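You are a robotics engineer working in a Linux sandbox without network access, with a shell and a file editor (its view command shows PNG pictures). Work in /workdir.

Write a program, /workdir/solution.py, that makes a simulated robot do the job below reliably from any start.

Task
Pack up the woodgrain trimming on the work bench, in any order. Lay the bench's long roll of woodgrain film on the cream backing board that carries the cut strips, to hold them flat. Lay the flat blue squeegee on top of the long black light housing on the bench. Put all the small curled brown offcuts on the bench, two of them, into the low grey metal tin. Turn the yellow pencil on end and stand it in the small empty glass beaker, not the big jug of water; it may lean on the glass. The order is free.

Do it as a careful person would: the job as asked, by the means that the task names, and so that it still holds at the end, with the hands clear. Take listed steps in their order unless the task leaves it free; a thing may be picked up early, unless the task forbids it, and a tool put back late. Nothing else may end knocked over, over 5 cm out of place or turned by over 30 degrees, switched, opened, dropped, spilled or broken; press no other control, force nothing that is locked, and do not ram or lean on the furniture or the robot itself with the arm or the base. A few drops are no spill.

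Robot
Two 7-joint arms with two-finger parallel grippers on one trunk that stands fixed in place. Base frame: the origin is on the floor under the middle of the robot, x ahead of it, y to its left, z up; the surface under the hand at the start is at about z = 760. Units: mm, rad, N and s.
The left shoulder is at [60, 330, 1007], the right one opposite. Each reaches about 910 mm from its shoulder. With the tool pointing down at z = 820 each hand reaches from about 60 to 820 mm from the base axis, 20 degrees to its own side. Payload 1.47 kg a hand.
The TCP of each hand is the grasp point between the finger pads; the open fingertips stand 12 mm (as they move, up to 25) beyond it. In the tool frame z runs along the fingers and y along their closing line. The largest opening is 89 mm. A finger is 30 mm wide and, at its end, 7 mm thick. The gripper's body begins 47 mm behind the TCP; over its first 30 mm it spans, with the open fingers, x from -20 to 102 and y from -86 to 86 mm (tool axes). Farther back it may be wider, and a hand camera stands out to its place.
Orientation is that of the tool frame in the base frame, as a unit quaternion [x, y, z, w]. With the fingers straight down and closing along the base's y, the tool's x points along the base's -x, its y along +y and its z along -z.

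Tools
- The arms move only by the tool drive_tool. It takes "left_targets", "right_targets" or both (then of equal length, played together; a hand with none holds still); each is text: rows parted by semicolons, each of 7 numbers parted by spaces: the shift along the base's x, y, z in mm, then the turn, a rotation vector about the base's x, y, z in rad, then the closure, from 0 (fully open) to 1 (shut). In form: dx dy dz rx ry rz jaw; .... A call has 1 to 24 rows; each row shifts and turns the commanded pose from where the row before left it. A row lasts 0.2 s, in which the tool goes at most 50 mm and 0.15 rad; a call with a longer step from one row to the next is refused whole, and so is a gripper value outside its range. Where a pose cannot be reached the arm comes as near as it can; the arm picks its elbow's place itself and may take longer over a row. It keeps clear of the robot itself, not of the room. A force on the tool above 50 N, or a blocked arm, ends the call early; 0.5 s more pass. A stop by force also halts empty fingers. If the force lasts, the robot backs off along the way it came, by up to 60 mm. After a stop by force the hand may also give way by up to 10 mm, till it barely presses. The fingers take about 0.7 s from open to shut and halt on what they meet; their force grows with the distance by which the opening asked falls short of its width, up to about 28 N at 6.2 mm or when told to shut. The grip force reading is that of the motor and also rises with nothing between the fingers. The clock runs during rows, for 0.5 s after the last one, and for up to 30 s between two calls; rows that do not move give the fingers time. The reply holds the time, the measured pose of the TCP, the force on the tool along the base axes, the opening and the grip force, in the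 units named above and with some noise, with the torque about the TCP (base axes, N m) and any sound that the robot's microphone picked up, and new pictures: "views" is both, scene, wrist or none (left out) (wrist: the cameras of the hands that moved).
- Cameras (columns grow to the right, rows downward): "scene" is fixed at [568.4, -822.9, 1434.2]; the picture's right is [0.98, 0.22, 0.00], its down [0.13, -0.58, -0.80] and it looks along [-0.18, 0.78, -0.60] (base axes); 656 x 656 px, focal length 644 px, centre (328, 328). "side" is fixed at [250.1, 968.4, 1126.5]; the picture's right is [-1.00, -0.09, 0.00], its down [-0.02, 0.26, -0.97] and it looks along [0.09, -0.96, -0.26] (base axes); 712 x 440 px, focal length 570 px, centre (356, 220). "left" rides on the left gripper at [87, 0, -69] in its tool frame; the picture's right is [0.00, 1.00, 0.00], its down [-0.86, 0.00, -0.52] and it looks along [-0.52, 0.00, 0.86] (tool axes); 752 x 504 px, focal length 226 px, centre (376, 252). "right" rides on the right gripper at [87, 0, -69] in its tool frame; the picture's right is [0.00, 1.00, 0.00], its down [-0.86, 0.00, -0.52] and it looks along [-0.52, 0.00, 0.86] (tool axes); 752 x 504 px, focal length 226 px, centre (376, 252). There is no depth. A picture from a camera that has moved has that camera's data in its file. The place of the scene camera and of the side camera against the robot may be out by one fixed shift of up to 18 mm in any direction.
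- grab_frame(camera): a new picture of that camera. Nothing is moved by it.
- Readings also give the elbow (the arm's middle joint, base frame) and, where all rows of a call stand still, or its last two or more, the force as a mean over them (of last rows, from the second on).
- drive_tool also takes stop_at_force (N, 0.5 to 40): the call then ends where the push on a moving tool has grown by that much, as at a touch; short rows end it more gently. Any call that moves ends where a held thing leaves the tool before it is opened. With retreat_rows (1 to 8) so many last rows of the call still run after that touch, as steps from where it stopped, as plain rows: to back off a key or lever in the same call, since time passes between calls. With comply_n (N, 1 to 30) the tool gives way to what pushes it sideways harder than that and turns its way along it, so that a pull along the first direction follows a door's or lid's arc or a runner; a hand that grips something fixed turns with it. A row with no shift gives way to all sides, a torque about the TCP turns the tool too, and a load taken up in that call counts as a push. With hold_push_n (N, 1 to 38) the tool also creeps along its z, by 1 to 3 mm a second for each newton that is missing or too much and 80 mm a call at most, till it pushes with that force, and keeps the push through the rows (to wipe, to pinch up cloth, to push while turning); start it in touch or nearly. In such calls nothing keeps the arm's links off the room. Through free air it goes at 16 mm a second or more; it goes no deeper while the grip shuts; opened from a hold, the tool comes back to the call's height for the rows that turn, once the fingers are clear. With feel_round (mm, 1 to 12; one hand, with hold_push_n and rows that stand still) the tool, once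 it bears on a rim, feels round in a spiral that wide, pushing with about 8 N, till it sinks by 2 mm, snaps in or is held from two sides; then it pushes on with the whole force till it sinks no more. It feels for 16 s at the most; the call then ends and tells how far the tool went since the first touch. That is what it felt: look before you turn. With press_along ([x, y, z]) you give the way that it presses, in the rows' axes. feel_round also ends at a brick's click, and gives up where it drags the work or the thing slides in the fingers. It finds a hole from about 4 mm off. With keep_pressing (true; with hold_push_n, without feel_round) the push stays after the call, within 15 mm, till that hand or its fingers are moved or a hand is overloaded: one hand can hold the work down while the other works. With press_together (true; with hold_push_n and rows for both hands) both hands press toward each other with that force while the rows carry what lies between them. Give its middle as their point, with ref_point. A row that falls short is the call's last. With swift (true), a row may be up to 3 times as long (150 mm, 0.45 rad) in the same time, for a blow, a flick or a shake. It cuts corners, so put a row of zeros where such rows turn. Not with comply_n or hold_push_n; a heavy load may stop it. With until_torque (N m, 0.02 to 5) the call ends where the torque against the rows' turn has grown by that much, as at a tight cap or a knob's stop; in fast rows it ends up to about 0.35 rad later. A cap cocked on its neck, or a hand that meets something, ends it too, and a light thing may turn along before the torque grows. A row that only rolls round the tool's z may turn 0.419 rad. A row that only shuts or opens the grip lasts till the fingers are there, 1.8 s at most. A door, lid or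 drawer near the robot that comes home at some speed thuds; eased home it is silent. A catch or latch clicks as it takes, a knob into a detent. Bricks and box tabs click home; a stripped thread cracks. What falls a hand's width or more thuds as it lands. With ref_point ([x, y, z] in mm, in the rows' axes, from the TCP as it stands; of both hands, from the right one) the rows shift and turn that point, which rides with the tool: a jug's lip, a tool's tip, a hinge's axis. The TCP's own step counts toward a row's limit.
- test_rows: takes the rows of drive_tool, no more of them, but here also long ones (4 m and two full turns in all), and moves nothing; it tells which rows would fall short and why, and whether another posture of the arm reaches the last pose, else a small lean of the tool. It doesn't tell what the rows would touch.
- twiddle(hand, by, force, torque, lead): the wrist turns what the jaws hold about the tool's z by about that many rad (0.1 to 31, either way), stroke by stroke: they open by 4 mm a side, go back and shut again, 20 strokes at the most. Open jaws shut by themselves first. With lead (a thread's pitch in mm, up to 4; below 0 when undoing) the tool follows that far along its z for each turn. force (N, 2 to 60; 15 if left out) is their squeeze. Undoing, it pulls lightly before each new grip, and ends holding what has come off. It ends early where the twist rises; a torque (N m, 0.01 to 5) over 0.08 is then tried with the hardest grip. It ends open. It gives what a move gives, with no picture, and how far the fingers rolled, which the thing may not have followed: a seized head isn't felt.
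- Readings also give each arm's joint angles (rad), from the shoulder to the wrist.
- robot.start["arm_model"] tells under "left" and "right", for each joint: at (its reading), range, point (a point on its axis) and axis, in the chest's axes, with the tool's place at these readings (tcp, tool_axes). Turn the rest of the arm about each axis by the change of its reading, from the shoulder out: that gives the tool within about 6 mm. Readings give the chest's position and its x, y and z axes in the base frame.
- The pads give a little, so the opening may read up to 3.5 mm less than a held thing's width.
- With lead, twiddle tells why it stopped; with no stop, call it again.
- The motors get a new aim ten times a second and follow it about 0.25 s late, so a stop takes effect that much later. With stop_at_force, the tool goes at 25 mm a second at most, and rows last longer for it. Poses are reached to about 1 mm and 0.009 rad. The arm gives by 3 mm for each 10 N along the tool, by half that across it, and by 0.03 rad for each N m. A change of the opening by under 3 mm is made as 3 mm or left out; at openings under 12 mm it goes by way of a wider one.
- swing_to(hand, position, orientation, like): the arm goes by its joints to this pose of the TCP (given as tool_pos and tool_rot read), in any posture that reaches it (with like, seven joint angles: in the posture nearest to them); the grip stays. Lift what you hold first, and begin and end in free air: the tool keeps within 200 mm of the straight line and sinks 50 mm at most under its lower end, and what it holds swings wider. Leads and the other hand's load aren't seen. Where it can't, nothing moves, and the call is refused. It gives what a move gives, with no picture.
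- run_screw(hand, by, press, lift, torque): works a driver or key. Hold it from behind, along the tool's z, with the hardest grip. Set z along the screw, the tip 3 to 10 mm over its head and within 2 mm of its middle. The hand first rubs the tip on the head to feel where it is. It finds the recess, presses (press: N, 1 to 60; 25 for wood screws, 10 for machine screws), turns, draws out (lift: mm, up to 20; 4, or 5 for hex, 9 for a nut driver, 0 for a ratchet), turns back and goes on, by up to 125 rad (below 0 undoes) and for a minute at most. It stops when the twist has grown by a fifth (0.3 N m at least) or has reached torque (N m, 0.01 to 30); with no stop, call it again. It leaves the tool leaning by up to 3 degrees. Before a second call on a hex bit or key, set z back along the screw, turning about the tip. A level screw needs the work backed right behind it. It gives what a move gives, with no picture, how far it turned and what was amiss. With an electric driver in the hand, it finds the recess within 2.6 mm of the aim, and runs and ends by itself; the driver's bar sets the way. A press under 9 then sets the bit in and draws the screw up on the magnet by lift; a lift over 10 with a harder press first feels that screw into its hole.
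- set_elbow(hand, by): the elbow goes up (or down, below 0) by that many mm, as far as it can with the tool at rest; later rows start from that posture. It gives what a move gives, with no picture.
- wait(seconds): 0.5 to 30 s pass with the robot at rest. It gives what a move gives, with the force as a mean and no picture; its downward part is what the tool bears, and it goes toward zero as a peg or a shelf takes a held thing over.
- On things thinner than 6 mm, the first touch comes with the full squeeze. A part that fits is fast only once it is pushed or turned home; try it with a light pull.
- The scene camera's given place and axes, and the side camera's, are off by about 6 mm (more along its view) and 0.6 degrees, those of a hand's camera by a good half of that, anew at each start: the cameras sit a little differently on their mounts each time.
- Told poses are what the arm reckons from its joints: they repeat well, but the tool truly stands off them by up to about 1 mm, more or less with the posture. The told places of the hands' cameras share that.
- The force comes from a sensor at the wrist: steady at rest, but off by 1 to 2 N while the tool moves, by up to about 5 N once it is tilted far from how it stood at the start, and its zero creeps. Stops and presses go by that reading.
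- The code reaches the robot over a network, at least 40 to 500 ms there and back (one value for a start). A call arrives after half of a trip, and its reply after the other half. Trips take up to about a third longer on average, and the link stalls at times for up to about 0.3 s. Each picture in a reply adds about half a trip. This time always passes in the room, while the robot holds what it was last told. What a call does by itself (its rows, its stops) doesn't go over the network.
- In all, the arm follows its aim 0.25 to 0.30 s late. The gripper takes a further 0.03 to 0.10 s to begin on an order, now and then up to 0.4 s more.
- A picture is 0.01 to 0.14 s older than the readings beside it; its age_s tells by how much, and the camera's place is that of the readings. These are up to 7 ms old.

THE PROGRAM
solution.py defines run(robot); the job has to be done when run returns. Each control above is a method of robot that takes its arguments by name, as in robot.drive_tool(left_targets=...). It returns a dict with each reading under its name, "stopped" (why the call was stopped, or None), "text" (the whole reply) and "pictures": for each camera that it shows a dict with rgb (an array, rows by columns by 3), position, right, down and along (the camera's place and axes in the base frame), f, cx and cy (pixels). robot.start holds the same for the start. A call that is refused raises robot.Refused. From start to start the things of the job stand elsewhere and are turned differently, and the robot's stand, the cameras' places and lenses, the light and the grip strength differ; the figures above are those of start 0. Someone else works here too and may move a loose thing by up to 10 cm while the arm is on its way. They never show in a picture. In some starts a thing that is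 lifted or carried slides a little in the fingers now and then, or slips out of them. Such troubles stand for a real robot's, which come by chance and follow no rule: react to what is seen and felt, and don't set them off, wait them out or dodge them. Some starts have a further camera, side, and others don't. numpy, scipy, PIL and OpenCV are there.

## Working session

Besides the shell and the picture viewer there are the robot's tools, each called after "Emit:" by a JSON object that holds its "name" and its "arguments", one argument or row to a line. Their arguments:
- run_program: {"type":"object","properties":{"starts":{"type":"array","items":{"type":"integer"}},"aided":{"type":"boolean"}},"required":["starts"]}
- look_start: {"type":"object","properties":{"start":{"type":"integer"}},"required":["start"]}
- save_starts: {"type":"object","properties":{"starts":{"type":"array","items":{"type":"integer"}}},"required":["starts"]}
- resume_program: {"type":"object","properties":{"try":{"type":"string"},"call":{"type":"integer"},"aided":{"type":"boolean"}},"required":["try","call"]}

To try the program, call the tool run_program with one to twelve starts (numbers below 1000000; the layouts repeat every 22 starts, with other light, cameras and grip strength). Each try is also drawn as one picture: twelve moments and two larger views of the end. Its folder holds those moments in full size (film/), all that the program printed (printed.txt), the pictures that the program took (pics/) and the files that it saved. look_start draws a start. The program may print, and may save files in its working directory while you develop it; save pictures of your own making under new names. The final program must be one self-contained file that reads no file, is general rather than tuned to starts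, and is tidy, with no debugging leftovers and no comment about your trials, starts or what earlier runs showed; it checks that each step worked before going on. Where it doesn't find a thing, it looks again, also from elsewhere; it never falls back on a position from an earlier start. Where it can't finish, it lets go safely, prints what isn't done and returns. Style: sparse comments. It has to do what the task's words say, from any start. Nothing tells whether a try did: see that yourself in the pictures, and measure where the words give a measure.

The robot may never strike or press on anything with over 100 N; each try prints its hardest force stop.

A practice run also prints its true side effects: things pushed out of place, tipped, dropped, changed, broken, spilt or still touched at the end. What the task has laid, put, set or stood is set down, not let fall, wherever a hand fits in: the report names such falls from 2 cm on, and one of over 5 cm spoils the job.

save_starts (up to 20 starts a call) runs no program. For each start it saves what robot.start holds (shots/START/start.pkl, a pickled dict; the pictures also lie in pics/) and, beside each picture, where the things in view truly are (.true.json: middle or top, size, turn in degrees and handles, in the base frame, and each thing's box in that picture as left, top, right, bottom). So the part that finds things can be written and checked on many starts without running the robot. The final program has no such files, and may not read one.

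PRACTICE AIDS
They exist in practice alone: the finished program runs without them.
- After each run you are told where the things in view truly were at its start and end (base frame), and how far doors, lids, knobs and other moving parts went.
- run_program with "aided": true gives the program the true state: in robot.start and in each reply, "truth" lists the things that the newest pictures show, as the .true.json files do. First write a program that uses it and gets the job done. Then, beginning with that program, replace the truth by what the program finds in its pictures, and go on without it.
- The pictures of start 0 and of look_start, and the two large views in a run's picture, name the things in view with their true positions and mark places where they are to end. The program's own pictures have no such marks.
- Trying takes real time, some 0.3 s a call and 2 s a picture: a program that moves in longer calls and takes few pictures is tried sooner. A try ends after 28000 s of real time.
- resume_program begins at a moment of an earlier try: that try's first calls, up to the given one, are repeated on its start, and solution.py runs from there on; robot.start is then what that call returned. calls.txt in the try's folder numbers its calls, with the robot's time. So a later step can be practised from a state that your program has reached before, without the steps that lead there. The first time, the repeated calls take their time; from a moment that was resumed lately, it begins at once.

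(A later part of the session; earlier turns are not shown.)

```bash
cd /workdir && mkdir -p dev && cat > dev/common.py <<'E'
import pickle, json, glob, numpy as np, cv2, os
def load(n):
    s=pickle.load(open(f'/workdir/shots/{n}/start.pkl','rb'))
    T={}
    for f in glob.glob(f'/workdir/shots/{n}/pics/*.true.json'):
        for t in json.load(open(f))['things']:
            T[(t['name'],tuple(t['centre']))]=t
    return s,list(T.values())
E
cd dev && python3 -c "
from common import *
for n in range(40):
    s,T=load(n)
    print(n,[ (k,v['rgb'].shape[:2],v['f']) for k,v in s['pictures'].items()],s['left_tool_pos'],s['right_tool_pos'],s['chest position'],s['pictures']['scene']['position'])
for name in ['roll of teak film','waxed backing board','felt-edged squeegee','bare light housing','curled offcut','scrap tin','pencil','lab beaker']:
    print(name)
    for n in range(24):
        s,T=load(n)
        print('  ',n,[(t['centre'],t['size'],t['yaw'],t['tilt']) for t in T if t['name']==name])
"
```

```text
0 [('scene', (656, 656), 644.4), ('right', (504, 752), 225.9), ('left', (504, 752), 225.9), ('side', (440, 712), 569.5)] [370.5, 126.4, 1114.0] [374.8, -111.9, 1153.9] [-0.1, 0.0, 1007.0] [ 568.4 -822.9 1434.2]
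1 [('scene', (656, 656), 765.2), ('right', (504, 752), 225.9), ('left', (504, 752), 225.9), ('side', (440, 712), 556.1)] [401.7, 229.8, 1094.4] [375.9, -110.4, 1122.1] [-0.1, -0.0, 1006.9] [ 669.6 -969.2 1799.2]
2 [('scene', (656, 656), 569.1), ('right', (504, 752), 225.9), ('left', (504, 752), 225.9), ('side', (440, 712), 583.8)] [315.0, 232.5, 1156.5] [386.5, -63.5, 1124.6] [0.1, 0.0, 1007.0] [ 689.2  692.1 1797.2]
3 [('scene', (656, 656), 750.2), ('right', (504, 752), 225.9), ('left', (504, 752), 225.9), ('side', (440, 712), 537.6)] [453.0, 227.7, 1091.1] [380.0, -95.7, 1158.0] [-0.1, 0.0, 1007.0] [ 259.6 -674.9 1594.1]
4 [('scene', (656, 656), 587.4), ('right', (504, 752), 225.9), ('left', (504, 752), 225.9), ('side', (440, 712), 604.4)] [347.0, 181.7, 1136.8] [381.4, -88.3, 1100.4] [0.1, 0.0, 1006.8] [ 845.3 -555.7 1678.6]
5 [('scene', (656, 656), 901.2), ('right', (504, 752), 225.9), ('left', (504, 752), 225.9), ('side', (440, 712), 540.7)] [355.0, 165.7, 1148.6] [377.2, -104.8, 1136.1] [-0.2, 0.1, 1007.1] [  331.2 -1134.2  1738.8]
6 [('scene', (656, 656), 812.7), ('right', (504, 752), 225.9), ('left', (504, 752), 225.9), ('side', (440, 712), 472.6)] [357.0, 294.8, 1096.6] [383.1, -80.1, 1110.8] [-0.1, -0.1, 1006.9] [ 806.9 -966.2 1676.8]
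7 [('scene', (656, 656), 542.7), ('right', (504, 752), 225.9), ('left', (504, 752), 225.9), ('side', (440, 712), 565.2)] [340.7, 192.1, 1164.2] [383.5, -78.7, 1122.2] [0.0, 0.1, 1006.9] [ 609.7  651.2 1722.6]
8 [('scene', (656, 656), 585.4), ('right', (504, 752), 225.9), ('left', (504, 752), 225.9), ('side', (440, 712), 590.7)] [337.4, 199.3, 1142.9] [373.5, -116.8, 1093.8] [-0.1, -0.1, 1007.0] [ 842.6 -500.5 1632.1]
9 [('scene', (656, 656), 798.0), ('right', (504, 752), 225.9), ('left', (504, 752), 225.9), ('side', (440, 712), 604.4)] [343.9, 187.5, 1150.8] [376.1, -109.9, 1081.3] [0.1, 0.0, 1007.0] [  788.6 -1084.4  1776.7]
10 [('scene', (656, 656), 663.7), ('right', (504, 752), 225.9), ('left', (504, 752), 225.9), ('side', (440, 712), 604.4)] [367.2, 281.5, 1113.3] [381.0, -88.9, 1112.4] [0.2, 0.1, 1007.0] [ 751.5  659.9 1689.3]
11 [('scene', (656, 656), 582.5), ('right', (504, 752), 225.9), ('left', (504, 752), 225.9), ('side', (440, 712), 572.1)] [339.4, 196.0, 1121.5] [370.5, -126.2, 1085.6] [0.0, -0.1, 1007.1] [ 785.8 -551.8 1587.3]
12 [('scene', (656, 656), 901.2), ('right', (504, 752), 225.9), ('left', (504, 752), 225.9), ('side', (440, 712), 581.4)] [316.6, 229.7, 1153.5] [457.8, -66.9, 1143.9] [-0.1, 0.1, 1007.0] [ 218.7  864.4 1575. ]
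13 [('scene', (656, 656), 646.5), ('right', (504, 752), 225.9), ('left', (504, 752), 225.9), ('side', (440, 712), 604.4)] [389.4, 339.3, 1084.7] [318.7, -30.4, 1153.4] [-0.2, 0.0, 1007.1] [ 816.7  901.5 1594.7]
14 [('scene', (656, 656), 673.6), ('right', (504, 752), 225.9), ('left', (504, 752), 225.9), ('side', (440, 712), 604.4)] [336.8, 198.5, 1144.8] [378.3, -101.0, 1110.0] [0.0, 0.0, 1007.0] [ 686.5 -693.5 1641.6]
15 [('scene', (656, 656), 676.3), ('right', (504, 752), 225.9), ('left', (504, 752), 225.9), ('side', (440, 712), 493.7)] [367.6, 281.3, 1074.5] [379.6, -95.0, 1093.5] [-0.1, 0.0, 1007.1] [ 852.3 1115.8 1767.2]
16 [('scene', (656, 656), 785.8), ('right', (504, 752), 225.9), ('left', (504, 752), 225.9), ('side', (440, 712), 603.8)] [395.8, 391.4, 1095.9] [458.9, -57.0, 1105.7] [0.1, 0.1, 1006.9] [  463.9 -1132.7  1765.1]
17 [('scene', (656, 656), 822.4), ('right', (504, 752), 225.9), ('left', (504, 752), 225.9), ('side', (440, 712), 474.5)] [451.6, 349.6, 1143.8] [384.6, -73.7, 1121.0] [-0.0, -0.2, 1007.1] [ 114.1  810.6 1679. ]
18 [('scene', (656, 656), 571.5), ('right', (504, 752), 225.9), ('left', (504, 752), 225.9), ('side', (440, 712), 485.6)] [381.6, 261.6, 1071.9] [381.2, -90.0, 1071.5] [-0.0, -0.2, 1007.1] [ 807.1  732.2 1536. ]
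19 [('scene', (656, 656), 596.7), ('right', (504, 752), 225.9), ('left', (504, 752), 225.9), ('side', (440, 712), 602.4)] [376.4, 108.6, 1155.1] [401.4, -229.4, 1104.2] [0.1, 0.1, 1007.1] [ 766.3 -672.5 1539.7]
20 [('scene', (656, 656), 548.1), ('right', (504, 752), 225.9), ('left', (504, 752), 225.9), ('side', (440, 712), 604.4)] [406.1, 221.2, 1077.5] [385.2, -69.7, 1147.1] [-0.1, -0.0, 1007.0] [ 651.3  835.9 1460. ]
21 [('scene', (656, 656), 592.4), ('right', (504, 752), 225.9), ('left', (504, 752), 225.9), ('side', (440, 712), 536.9)] [340.6, 193.5, 1151.6] [385.0, -73.0, 1121.8] [-0.1, 0.0, 1007.1] [ 860.7  594.1 1814.3]
22 [('scene', (656, 656), 708.2), ('right', (504, 752), 225.9), ('left', (504, 752), 225.9), ('side', (440, 712), 604.4)] [362.5, 147.8, 1174.5] [363.4, -146.2, 1089.8] [0.1, 0.1, 1007.0] [ 358.4  819.2 1525.2]
23 [('scene', (656, 656), 590.2), ('right', (504, 752), 225.9), ('left', (504, 752), 225.9), ('side', (440, 712), 515.0)] [361.5, 151.3, 1111.4] [359.3, -153.5, 1122.9] [0.1, 0.0, 1007.0] [ 641.7  692.6 1669.8]
24 [('scene', (656, 656), 550.0), ('right', (504, 752), 225.9), ('left', (504, 752), 225.9), ('side', (440, 712), 604.4)] [412.8, 322.8, 1066.3] [385.6, -71.3, 1144.0] [0.1, 0.2, 1006.9] [ 766.3  867.5 1599.1]
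25 [('scene', (656, 656), 631.9), ('right', (504, 752), 225.9), ('left', (504, 752), 225.9), ('side', (440, 712), 571.8)] [344.0, 186.0, 1114.0] [364.3, -144.1, 1087.7] [0.0, 0.0, 1007.1] [ 729.3  812.4 1484. ]
26 [('scene', (656, 656), 680.1), ('right', (504, 752), 225.9), ('left', (504, 752), 225.9), ('side', (440, 712), 591.0)] [397.8, 236.7, 1105.2] [383.0, -78.9, 1113.8] [0.0, 0.1, 1007.1] [ 599.1 -824.9 1451.8]
27 [('scene', (656, 656), 637.6), ('right', (504, 752), 225.9), ('left', (504, 752), 225.9), ('side', (440, 712), 604.4)] [361.1, 151.5, 1155.5] [372.1, -122.8, 1126.0] [0.1, 0.1, 1007.1] [ 313.4  876.1 1491.2]
28 [('scene', (656, 656), 579.5), ('right', (504, 752), 225.9), ('left', (504, 752), 225.9), ('side', (440, 712), 591.9)] [388.1, 252.3, 1083.6] [381.0, -90.3, 1137.5] [-0.1, 0.1, 1007.0] [ 718.7  598.7 1656.4]
29 [('scene', (656, 656), 594.8), ('right', (504, 752), 225.9), ('left', (504, 752), 225.9), ('side', (440, 712), 522.5)] [409.8, 342.1, 1085.4] [378.6, -99.9, 1113.7] [-0.1, -0.2, 1006.9] [ 788.8  589.2 1714.9]
30 [('scene', (656, 656), 783.0), ('right', (504, 752), 225.9), ('left', (504, 752), 225.9), ('side', (440, 712), 505.5)] [336.6, 200.4, 1143.1] [367.7, -133.6, 1156.9] [-0.1, 0.0, 1007.0] [ 730.4 1227.8 1668.6]
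31 [('scene', (656, 656), 775.6), ('right', (504, 752), 225.9), ('left', (504, 752), 225.9), ('side', (440, 712), 604.4)] [341.5, 191.9, 1125.0] [372.5, -120.1, 1083.9] [0.0, 0.0, 1007.1] [ 298.3  874.5 1555.9]
32 [('scene', (656, 656), 653.4), ('right', (504, 752), 225.9), ('left', (504, 752), 225.9), ('side', (440, 712), 546.4)] [377.6, 267.6, 1104.4] [373.9, -116.9, 1143.6] [-0.1, -0.2, 1007.2] [ 326.7 -780.  1486.6]
33 [('scene', (656, 656), 622.2), ('right', (504, 752), 225.9), ('left', (504, 752), 225.9), ('side', (440, 712), 604.4)] [331.9, 209.2, 1138.2] [371.4, -126.3, 1087.0] [-0.0, -0.2, 1006.9] [ 723.2 -381.9 1761.2]
34 [('scene', (656, 656), 676.4), ('right', (504, 752), 225.9), ('left', (504, 752), 225.9), ('side', (440, 712), 518.8)] [366.0, 282.4, 1123.1] [460.3, -50.0, 1128.6] [-0.0, -0.0, 1007.0] [ 762.2  718.4 1694.1]
35 [('scene', (656, 656), 654.7), ('right', (504, 752), 225.9), ('left', (504, 752), 225.9), ('side', (440, 712), 604.4)] [340.9, 312.8, 1124.2] [461.3, -37.9, 1128.2] [-0.1, 0.1, 1006.9] [ 700.3  800.8 1751.2]
36 [('scene', (656, 656), 566.2), ('right', (504, 752), 225.9), ('left', (504, 752), 225.9), ('side', (440, 712), 604.4)] [391.6, 247.0, 1080.6] [389.6, -36.0, 1078.6] [0.1, -0.1, 1007.1] [ 829.1  821.7 1666.5]
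37 [('scene', (656, 656), 516.6), ('right', (504, 752), 225.9), ('left', (504, 752), 225.9), ('side', (440, 712), 567.5)] [383.4, 258.9, 1116.9] [389.0, -47.2, 1075.9] [-0.0, -0.1, 1006.9] [ 586.9  898.  1534.2]
38 [('scene', (656, 656), 756.1), ('right', (504, 752), 225.9), ('left', (504, 752), 225.9), ('side', (440, 712), 596.0)] [429.6, 316.6, 1067.3] [388.0, -53.2, 1071.6] [-0.1, 0.2, 1006.9] [ 670.2 -332.5 2292.8]
39 [('scene', (656, 656), 790.6), ('right', (504, 752), 225.9), ('left', (504, 752), 225.9), ('side', (440, 712), 585.9)] [308.7, 241.2, 1173.8] [382.4, -84.9, 1156.0] [-0.0, -0.1, 1007.0] [ 629.7 1017.7 2045.4]
roll of teak film
   0 [([403.0, 154.0, 794.0], [450.0, 52.0, 69.0], 85.0, 0)]
   1 [([414.0, 120.0, 794.0], [450.0, 52.0, 69.0], -90.0, 0)]
   2 [([414.0, 120.0, 794.0], [450.0, 52.0, 69.0], -90.0, 0)]
   3 [([400.0, 286.0, 794.0], [450.0, 52.0, 69.0], 90.0, 0)]
   4 [([464.0, 120.0, 794.0], [450.0, 52.0, 69.0], -90.0, 0)]
   5 [([389.0, 150.0, 794.0], [450.0, 52.0, 69.0], -91.0, 0)]
   6 [([464.0, 170.0, 794.0], [450.0, 52.0, 69.0], -90.0, 0)]
   7 [([414.0, 120.0, 794.0], [450.0, 52.0, 69.0], -90.0, 0)]
   8 [([464.0, 120.0, 794.0], [450.0, 52.0, 69.0], -90.0, 0)]
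   9 [([414.0, 120.0, 794.0], [450.0, 52.0, 69.0], -90.0, 0)]
   10 [([414.0, 170.0, 794.0], [450.0, 52.0, 69.0], -90.0, 0)]
   11 [([414.0, 120.0, 794.0], [450.0, 52.0, 69.0], -90.0, 0)]
   12 [([409.0, 233.0, 794.0], [450.0, 52.0, 69.0], 94.0, 0)]
   13 [([414.0, 170.0, 794.0], [450.0, 52.0, 69.0], -90.0, 0)]
   14 [([414.0, 120.0, 794.0], [450.0, 52.0, 69.0], -90.0, 0)]
   15 [([464.0, 120.0, 794.0], [450.0, 52.0, 69.0], -90.0, 0)]
   16 [([399.0, 227.0, 794.0], [450.0, 52.0, 69.0], 90.0, 0)]
   17 [([459.0, 79.0, 794.0], [450.0, 52.0, 69.0], -85.0, 0)]
   18 [([414.0, 120.0, 794.0], [450.0, 52.0, 69.0], -90.0, 0)]
   19 [([414.0, 70.0, 794.0], [450.0, 52.0, 69.0], -90.0, 0)]
   20 [([414.0, 120.0, 794.0], [450.0, 52.0, 69.0], -90.0, 0)]
   21 [([464.0, 120.0, 794.0], [450.0, 52.0, 69.0], -90.0, 0)]
   22 [([403.0, 154.0, 794.0], [450.0, 52.0, 69.0], 85.0, 0)]
   23 [([414.0, 120.0, 794.0], [450.0, 52.0, 69.0], -90.0, 0)]
waxed backing board
   0 [([550.0, 70.0, 762.0], [560.0, 160.0, 4.0], -90.0, 0)]
   1 [([550.0, 70.0, 762.0], [560.0, 160.0, 4.0], -90.0, 0)]
   2 [([550.0, 70.0, 762.0], [560.0, 160.0, 4.0], -90.0, 0)]
   3 [([550.0, 70.0, 762.0], [560.0, 160.0, 4.0], -90.0, 0)]
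   4 [([600.0, 70.0, 762.0], [560.0, 160.0, 4.0], -90.0, 0)]
   5 [([550.0, 20.0, 762.0], [560.0, 160.0, 4.0], -90.0, 0)]
   6 [([600.0, 120.0, 762.0], [560.0, 160.0, 4.0], -90.0, 0)]
   7 [([550.0, 70.0, 762.0], [560.0, 160.0, 4.0], -90.0, 0)]
   8 [([600.0, 70.0, 762.0], [560.0, 160.0, 4.0], -90.0, 0)]
   9 [([550.0, 70.0, 762.0], [560.0, 160.0, 4.0], -90.0, 0)]
   10 [([550.0, 120.0, 762.0], [560.0, 160.0, 4.0], -90.0, 0)]
   11 [([550.0, 70.0, 762.0], [560.0, 160.0, 4.0], -90.0, 0)]
   12 [([550.0, 70.0, 762.0], [560.0, 160.0, 4.0], -90.0, 0)]
   13 [([550.0, 120.0, 762.0], [560.0, 160.0, 4.0], -90.0, 0)]
   14 [([550.0, 70.0, 762.0], [560.0, 160.0, 4.0], -90.0, 0)]
   15 [([600.0, 70.0, 762.0], [560.0, 160.0, 4.0], -90.0, 0)]
   16 [([550.0, 70.0, 762.0], [560.0, 160.0, 4.0], -90.0, 0)]
   17 [([600.0, 70.0, 762.0], [560.0, 160.0, 4.0], -90.0, 0)]
   18 [([550.0, 70.0, 762.0], [560.0, 160.0, 4.0], -90.0, 0)]
   19 [([550.0, 20.0, 762.0], [560.0, 160.0, 4.0], -90.0, 0)]
   20 [([550.0, 70.0, 762.0], [560.0, 160.0, 4.0], -90.0, 0)]
   21 [([600.0, 70.0, 762.0], [560.0, 160.0, 4.0], -90.0, 0)]
   22 [([550.0, 70.0, 762.0], [560.0, 160.0, 4.0], -90.0, 0)]
   23 [([550.0, 70.0, 762.0], [560.0, 160.0, 4.0], -90.0, 0)]
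felt-edged squeegee
   0 [([280.0, 374.0, 768.0], [100.0, 70.0, 16.0], -171.0, 0)]
   1 [([274.0, 351.0, 768.0], [100.0, 70.0, 16.0], 81.0, 0)]
   2 [([412.0, 527.0, 768.0], [100.0, 70.0, 16.0], -10.0, 0)]
   3 [([251.0, 218.0, 768.0], [100.0, 70.0, 16.0], 1.0, 0)]
   4 [([373.0, 331.0, 768.0], [100.0, 70.0, 16.0], -67.0, 0)]
   5 [([239.0, 262.0, 768.0], [100.0, 70.0, 16.0], 3.0, 0)]
   6 [([320.0, 318.0, 768.0], [100.0, 70.0, 16.0], 11.0, 0)]
   7 [([250.0, 351.0, 768.0], [100.0, 70.0, 16.0], -110.0, 0)]
   8 [([386.0, 499.0, 768.0], [100.0, 70.0, 16.0], 88.0, 0)]
   9 [([318.0, 311.0, 768.0], [100.0, 70.0, 16.0], -80.0, 0)]
   10 [([257.0, 371.0, 768.0], [100.0, 70.0, 16.0], 31.0, 0)]
   11 [([277.0, 528.0, 768.0], [100.0, 70.0, 16.0], -92.0, 0)]
   12 [([293.0, 402.0, 768.0], [100.0, 70.0, 16.0], -171.0, 0)]
   13 [([372.0, 572.0, 768.0], [100.0, 70.0, 16.0], 115.0, 0)]
   14 [([349.0, 507.0, 768.0], [100.0, 70.0, 16.0], 20.0, 0)]
   15 [([439.0, 444.0, 768.0], [100.0, 70.0, 16.0], 119.0, 0)]
   16 [([297.0, 359.0, 768.0], [100.0, 70.0, 16.0], -159.0, 0)]
   17 [([338.0, 518.0, 768.0], [100.0, 70.0, 16.0], -84.0, 0)]
   18 [([268.0, 334.0, 768.0], [100.0, 70.0, 16.0], -127.0, 0)]
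   19 [([298.0, 364.0, 768.0], [100.0, 70.0, 16.0], 97.0, 0)]
   20 [([286.0, 429.0, 768.0], [100.0, 70.0, 16.0], 64.0, 0)]
   21 [([375.0, 525.0, 768.0], [100.0, 70.0, 16.0], -157.0, 0)]
   22 [([280.0, 374.0, 768.0], [100.0, 70.0, 16.0], -171.0, 0)]
   23 [([274.0, 351.0, 768.0], [100.0, 70.0, 16.0], 81.0, 0)]
bare light housing
   0 [([724.0, 70.0, 785.0], [460.0, 120.0, 50.0], -90.0, 0)]
   1 [([791.0, 30.0, 785.0], [460.0, 120.0, 50.0], 109.0, 0)]
   2 [([819.0, 29.0, 785.0], [460.0, 120.0, 50.0], 71.0, 0)]
   3 [([734.0, 99.0, 785.0], [460.0, 120.0, 50.0], -90.0, 0)]
   4 [([812.0, 58.0, 785.0], [460.0, 120.0, 50.0], 95.0, 0)]
   5 [([786.0, 4.0, 785.0], [460.0, 120.0, 50.0], -100.0, 0)]
   6 [([774.0, 120.0, 785.0], [460.0, 120.0, 50.0], -90.0, 0)]
   7 [([842.0, 28.0, 785.0], [460.0, 120.0, 50.0], 84.0, 0)]
   8 [([835.0, 56.0, 785.0], [460.0, 120.0, 50.0], 88.0, 0)]
   9 [([776.0, 25.0, 785.0], [460.0, 120.0, 50.0], 71.0, 0)]
   10 [([759.0, 110.0, 785.0], [460.0, 120.0, 50.0], -96.0, 0)]
   11 [([724.0, 70.0, 785.0], [460.0, 120.0, 50.0], -90.0, 0)]
   12 [([790.0, 57.0, 785.0], [460.0, 120.0, 50.0], -102.0, 0)]
   13 [([724.0, 120.0, 785.0], [460.0, 120.0, 50.0], -90.0, 0)]
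   14 [([766.0, 49.0, 785.0], [460.0, 120.0, 50.0], 109.0, 0)]
   15 [([854.0, 57.0, 785.0], [460.0, 120.0, 50.0], -71.0, 0)]
   16 [([724.0, 70.0, 785.0], [460.0, 120.0, 50.0], -90.0, 0)]
   17 [([856.0, 32.0, 785.0], [460.0, 120.0, 50.0], 96.0, 0)]
   18 [([835.0, 60.0, 785.0], [460.0, 120.0, 50.0], 77.0, 0)]
   19 [([724.0, 20.0, 785.0], [460.0, 120.0, 50.0], -90.0, 0)]
   20 [([724.0, 70.0, 785.0], [460.0, 120.0, 50.0], -90.0, 0)]
   21 [([774.0, 89.0, 785.0], [460.0, 120.0, 50.0], 93.0, 0)]
   22 [([724.0, 70.0, 785.0], [460.0, 120.0, 50.0], -90.0, 0)]
   23 [([791.0, 30.0, 785.0], [460.0, 120.0, 50.0], 109.0, 0)]
curled offcut
   0 [([248.0, 73.0, 768.0], [17.0, 32.0, 17.0], 134.0, 0), ([246.0, -62.0, 768.0], [17.0, 32.0, 17.0], -127.0, 0)]
   1 [([340.0, 118.0, 768.0], [17.0, 32.0, 17.0], 92.0, 0), ([264.0, 145.0, 768.0], [17.0, 32.0, 17.0], -71.0, 0)]
   2 [([370.0, 383.0, 768.0], [17.0, 32.0, 17.0], 21.0, 0), ([283.0, 262.0, 768.0], [17.0, 32.0, 17.0], -56.0, 0)]
   3 [([315.0, 71.0, 768.0], [17.0, 32.0, 17.0], 63.0, 0), ([258.0, 109.0, 768.0], [17.0, 32.0, 17.0], 126.0, 0)]
   4 [([396.0, 204.0, 768.0], [17.0, 32.0, 17.0], 86.0, 0), ([406.0, 21.0, 768.0], [17.0, 32.0, 17.0], 169.0, 0)]
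   5 [([291.0, 403.0, 768.0], [17.0, 32.0, 17.0], 121.0, 0), ([453.0, -78.0, 768.0], [17.0, 32.0, 17.0], -95.0, 0)]
   6 [([407.0, 373.0, 768.0], [17.0, 32.0, 17.0], -72.0, 0), ([322.0, 217.0, 768.0], [17.0, 32.0, 17.0], -180.0, 0)]
   7 [([333.0, 419.0, 768.0], [17.0, 32.0, 17.0], -130.0, 0), ([274.0, 188.0, 768.0], [17.0, 32.0, 17.0], 111.0, 0)]
   8 [([295.0, 76.0, 768.0], [17.0, 32.0, 17.0], 60.0, 0), ([315.0, 147.0, 768.0], [17.0, 32.0, 17.0], -92.0, 0)]
   9 [([364.0, 441.0, 768.0], [17.0, 32.0, 17.0], 54.0, 0), ([360.0, 199.0, 768.0], [17.0, 32.0, 17.0], -151.0, 0)]
   10 [([329.0, 93.0, 768.0], [17.0, 32.0, 17.0], -42.0, 0), ([333.0, 240.0, 768.0], [17.0, 32.0, 17.0], -19.0, 0)]
   11 [([261.0, 206.0, 768.0], [17.0, 32.0, 17.0], 84.0, 0), ([267.0, 113.0, 768.0], [17.0, 32.0, 17.0], 60.0, 0)]
   12 [([244.0, 315.0, 768.0], [17.0, 32.0, 17.0], 50.0, 0), ([335.0, -40.0, 768.0], [17.0, 32.0, 17.0], 167.0, 0)]
   13 [([314.0, 99.0, 768.0], [17.0, 32.0, 17.0], 26.0, 0), ([372.0, 417.0, 768.0], [17.0, 32.0, 17.0], 86.0, 0)]
   14 [([341.0, 300.0, 768.0], [17.0, 32.0, 17.0], 34.0, 0), ([254.0, 186.0, 768.0], [17.0, 32.0, 17.0], -9.0, 0)]
   15 [([323.0, 476.0, 768.0], [17.0, 32.0, 17.0], -95.0, 0), ([407.0, -12.0, 768.0], [17.0, 32.0, 17.0], 167.0, 0)]
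   16 [([261.0, 453.0, 768.0], [17.0, 32.0, 17.0], 19.0, 0), ([279.0, 270.0, 768.0], [17.0, 32.0, 17.0], -49.0, 0)]
   17 [([286.0, 349.0, 768.0], [17.0, 32.0, 17.0], 7.0, 0), ([373.0, 123.0, 768.0], [17.0, 32.0, 17.0], -45.0, 0)]
   18 [([356.0, 256.0, 768.0], [17.0, 32.0, 17.0], -112.0, 0), ([345.0, 150.0, 768.0], [17.0, 32.0, 17.0], 44.0, 0)]
   19 [([331.0, -49.0, 768.0], [17.0, 32.0, 17.0], -135.0, 0), ([273.0, 78.0, 768.0], [17.0, 32.0, 17.0], -58.0, 0)]
   20 [([402.0, 445.0, 768.0], [17.0, 32.0, 17.0], 114.0, 0), ([222.0, 67.0, 768.0], [17.0, 32.0, 17.0], -133.0, 0)]
   21 [([394.0, 256.0, 768.0], [17.0, 32.0, 17.0], -100.0, 0), ([366.0, 120.0, 768.0], [17.0, 32.0, 17.0], -54.0, 0)]
   22 [([248.0, 73.0, 768.0], [17.0, 32.0, 17.0], 134.0, 0), ([246.0, -62.0, 768.0], [17.0, 32.0, 17.0], -127.0, 0)]
   23 [([340.0, 118.0, 768.0], [17.0, 32.0, 17.0], 92.0, 0), ([264.0, 145.0, 768.0], [17.0, 32.0, 17.0], -71.0, 0)]
scrap tin
   0 [([509.0, -279.0, 785.0], [86.0, 84.0, 50.0], -126.0, 0)]
   1 [([273.0, -270.0, 785.0], [86.0, 84.0, 50.0], 11.0, 0)]
   2 [([389.0, -364.0, 785.0], [86.0, 84.0, 50.0], -56.0, 0)]
   3 [([403.0, -351.0, 785.0], [86.0, 84.0, 50.0], 93.0, 0)]
   4 [([290.0, -111.0, 785.0], [86.0, 84.0, 50.0], -175.0, 0)]
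   5 [([336.0, -219.0, 785.0], [86.0, 84.0, 50.0], -107.0, 0)]
   6 [([418.0, -127.0, 785.0], [86.0, 84.0, 50.0], 128.0, 0)]
   7 [([255.0, -148.0, 785.0], [86.0, 84.0, 50.0], 70.0, 0)]
   8 [([426.0, -258.0, 785.0], [86.0, 84.0, 50.0], -91.0, 0)]
   9 [([277.0, -241.0, 785.0], [86.0, 84.0, 50.0], 21.0, 0)]
   10 [([391.0, -245.0, 785.0], [86.0, 84.0, 50.0], 145.0, 0)]
   11 [([433.0, -294.0, 785.0], [86.0, 84.0, 50.0], -98.0, 0)]
   12 [([238.0, -107.0, 785.0], [86.0, 84.0, 50.0], -14.0, 0)]
   13 [([400.0, -140.0, 785.0], [86.0, 84.0, 50.0], -90.0, 0)]
   14 [([419.0, -216.0, 785.0], [86.0, 84.0, 50.0], 176.0, 0)]
   15 [([369.0, -321.0, 785.0], [86.0, 84.0, 50.0], -154.0, 0)]
   16 [([397.0, -84.0, 785.0], [86.0, 84.0, 50.0], 71.0, 0)]
   17 [([442.0, -219.0, 785.0], [86.0, 84.0, 50.0], 18.0, 0)]
   18 [([274.0, -167.0, 785.0], [86.0, 84.0, 50.0], 160.0, 0)]
   19 [([417.0, -365.0, 785.0], [86.0, 84.0, 50.0], -84.0, 0)]
   20 [([513.0, -283.0, 785.0], [86.0, 84.0, 50.0], -7.0, 0)]
   21 [([459.0, -288.0, 785.0], [86.0, 84.0, 50.0], 167.0, 0)]
   22 [([509.0, -279.0, 785.0], [86.0, 84.0, 50.0], -126.0, 0)]
   23 [([273.0, -270.0, 785.0], [86.0, 84.0, 50.0], 11.0, 0)]
pencil
   0 [([290.0, 0.0, 764.0], [172.0, 8.0, 8.0], -90.0, 0)]
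   1 [([322.0, -7.0, 764.0], [172.0, 8.0, 8.0], -124.0, 0)]
   2 [([325.0, -43.0, 764.0], [172.0, 8.0, 8.0], 56.0, 0)]
   3 [([424.0, -41.0, 764.0], [172.0, 8.0, 8.0], -80.0, 0)]
   4 [([279.0, 139.0, 764.0], [172.0, 8.0, 8.0], -100.0, 0)]
   5 [([283.0, 45.0, 764.0], [172.0, 8.0, 8.0], 59.0, 0)]
   6 [([358.0, 163.0, 764.0], [172.0, 8.0, 8.0], -96.0, 0)]
   7 [([273.0, 36.0, 764.0], [172.0, 8.0, 8.0], 38.0, 0)]
   8 [([401.0, -12.0, 764.0], [172.0, 8.0, 8.0], 81.0, 0)]
   9 [([266.0, -1.0, 764.0], [172.0, 8.0, 8.0], 45.0, 0)]
   10 [([247.0, 3.0, 764.0], [172.0, 8.0, 8.0], 94.0, 0)]
   11 [([335.0, -2.0, 764.0], [172.0, 8.0, 8.0], -69.0, 0)]
   12 [([316.0, 115.0, 764.0], [172.0, 8.0, 8.0], -80.0, 0)]
   13 [([251.0, 115.0, 764.0], [172.0, 8.0, 8.0], 70.0, 0)]
   14 [([319.0, 99.0, 764.0], [172.0, 8.0, 8.0], -111.0, 0)]
   15 [([334.0, 92.0, 764.0], [172.0, 8.0, 8.0], -21.0, 0)]
   16 [([347.0, 163.0, 764.0], [172.0, 8.0, 8.0], -87.0, 0)]
   17 [([298.0, -43.0, 764.0], [172.0, 8.0, 8.0], -51.0, 0)]
   18 [([268.0, 55.0, 764.0], [172.0, 8.0, 8.0], -106.0, 0)]
   19 [([263.0, -99.0, 764.0], [172.0, 8.0, 8.0], 178.0, 9)]
   20 [([264.0, 23.0, 764.0], [172.0, 8.0, 8.0], -88.0, 0)]
   21 [([287.0, 3.0, 764.0], [172.0, 8.0, 8.0], -99.0, 0)]
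   22 [([290.0, 0.0, 764.0], [172.0, 8.0, 8.0], -90.0, 0)]
   23 [([322.0, -7.0, 764.0], [172.0, 8.0, 8.0], -124.0, 0)]
lab beaker
   0 [([252.0, -331.0, 807.0], [75.0, 71.0, 95.0], 50.0, 0)]
   1 [([408.0, -281.0, 807.0], [75.0, 71.0, 95.0], -103.0, 0)]
   2 [([242.0, -252.0, 807.0], [75.0, 71.0, 95.0], 28.0, 0)]
   3 [([261.0, -275.0, 807.0], [75.0, 71.0, 95.0], -51.0, 0)]
   4 [([303.0, -272.0, 807.0], [75.0, 71.0, 95.0], -41.0, 0)]
   5 [([261.0, -367.0, 807.0], [75.0, 71.0, 95.0], 155.0, 0)]
   6 [([400.0, -265.0, 807.0], [75.0, 71.0, 95.0], 50.0, 0)]
   7 [([436.0, -299.0, 807.0], [75.0, 71.0, 95.0], 120.0, 0)]
   8 [([323.0, -195.0, 807.0], [75.0, 71.0, 95.0], 18.0, 0)]
   9 [([298.0, -366.0, 807.0], [75.0, 71.0, 95.0], 130.0, 0)]
   10 [([248.0, -232.0, 807.0], [75.0, 71.0, 95.0], 179.0, 0)]
   11 [([246.0, -208.0, 807.0], [75.0, 71.0, 95.0], -91.0, 0)]
   12 [([274.0, -214.0, 807.0], [75.0, 71.0, 95.0], -90.0, 0)]
   13 [([279.0, -224.0, 807.0], [75.0, 71.0, 95.0], -136.0, 0)]
   14 [([278.0, -294.0, 807.0], [75.0, 71.0, 95.0], -131.0, 0)]
   15 [([334.0, -19.0, 807.0], [75.0, 71.0, 95.0], 158.0, 0)]
   16 [([278.0, -382.0, 807.0], [75.0, 71.0, 95.0], -29.0, 0)]
   17 [([311.0, -217.0, 807.0], [75.0, 71.0, 95.0], -16.0, 0)]
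   18 [([418.0, -322.0, 807.0], [75.0, 71.0, 95.0], -107.0, 0)]
   19 [([299.0, -344.0, 807.0], [75.0, 71.0, 95.0], 138.0, 0)]
   20 [([363.0, -381.0, 807.0], [75.0, 71.0, 95.0], -2.0, 0)]
   21 [([334.0, -337.0, 807.0], [75.0, 71.0, 95.0], 10.0, 0)]
   22 [([252.0, -331.0, 807.0], [75.0, 71.0, 95.0], 50.0, 0)]
   23 [([408.0, -281.0, 807.0], [75.0, 71.0, 95.0], -103.0, 0)]
```

```bash
cd /workdir/dev && python3 -c "
from common import *
for g in range(4):
    ims=[]
    for n in range(g*6,g*6+6):
        s,T=load(n)
        im=s['pictures']['scene']['rgb'][:,:,::-1].copy()
        cv2.putText(im,str(n),(5,25),0,0.9,(0,255,0),2)
        ims.append(im)
    cv2.imwrite(f'm{g}.jpg',np.vstack([np.hstack(ims[:3]),np.hstack(ims[3:])]),[1,90])
"
```

```text
(no output)
```

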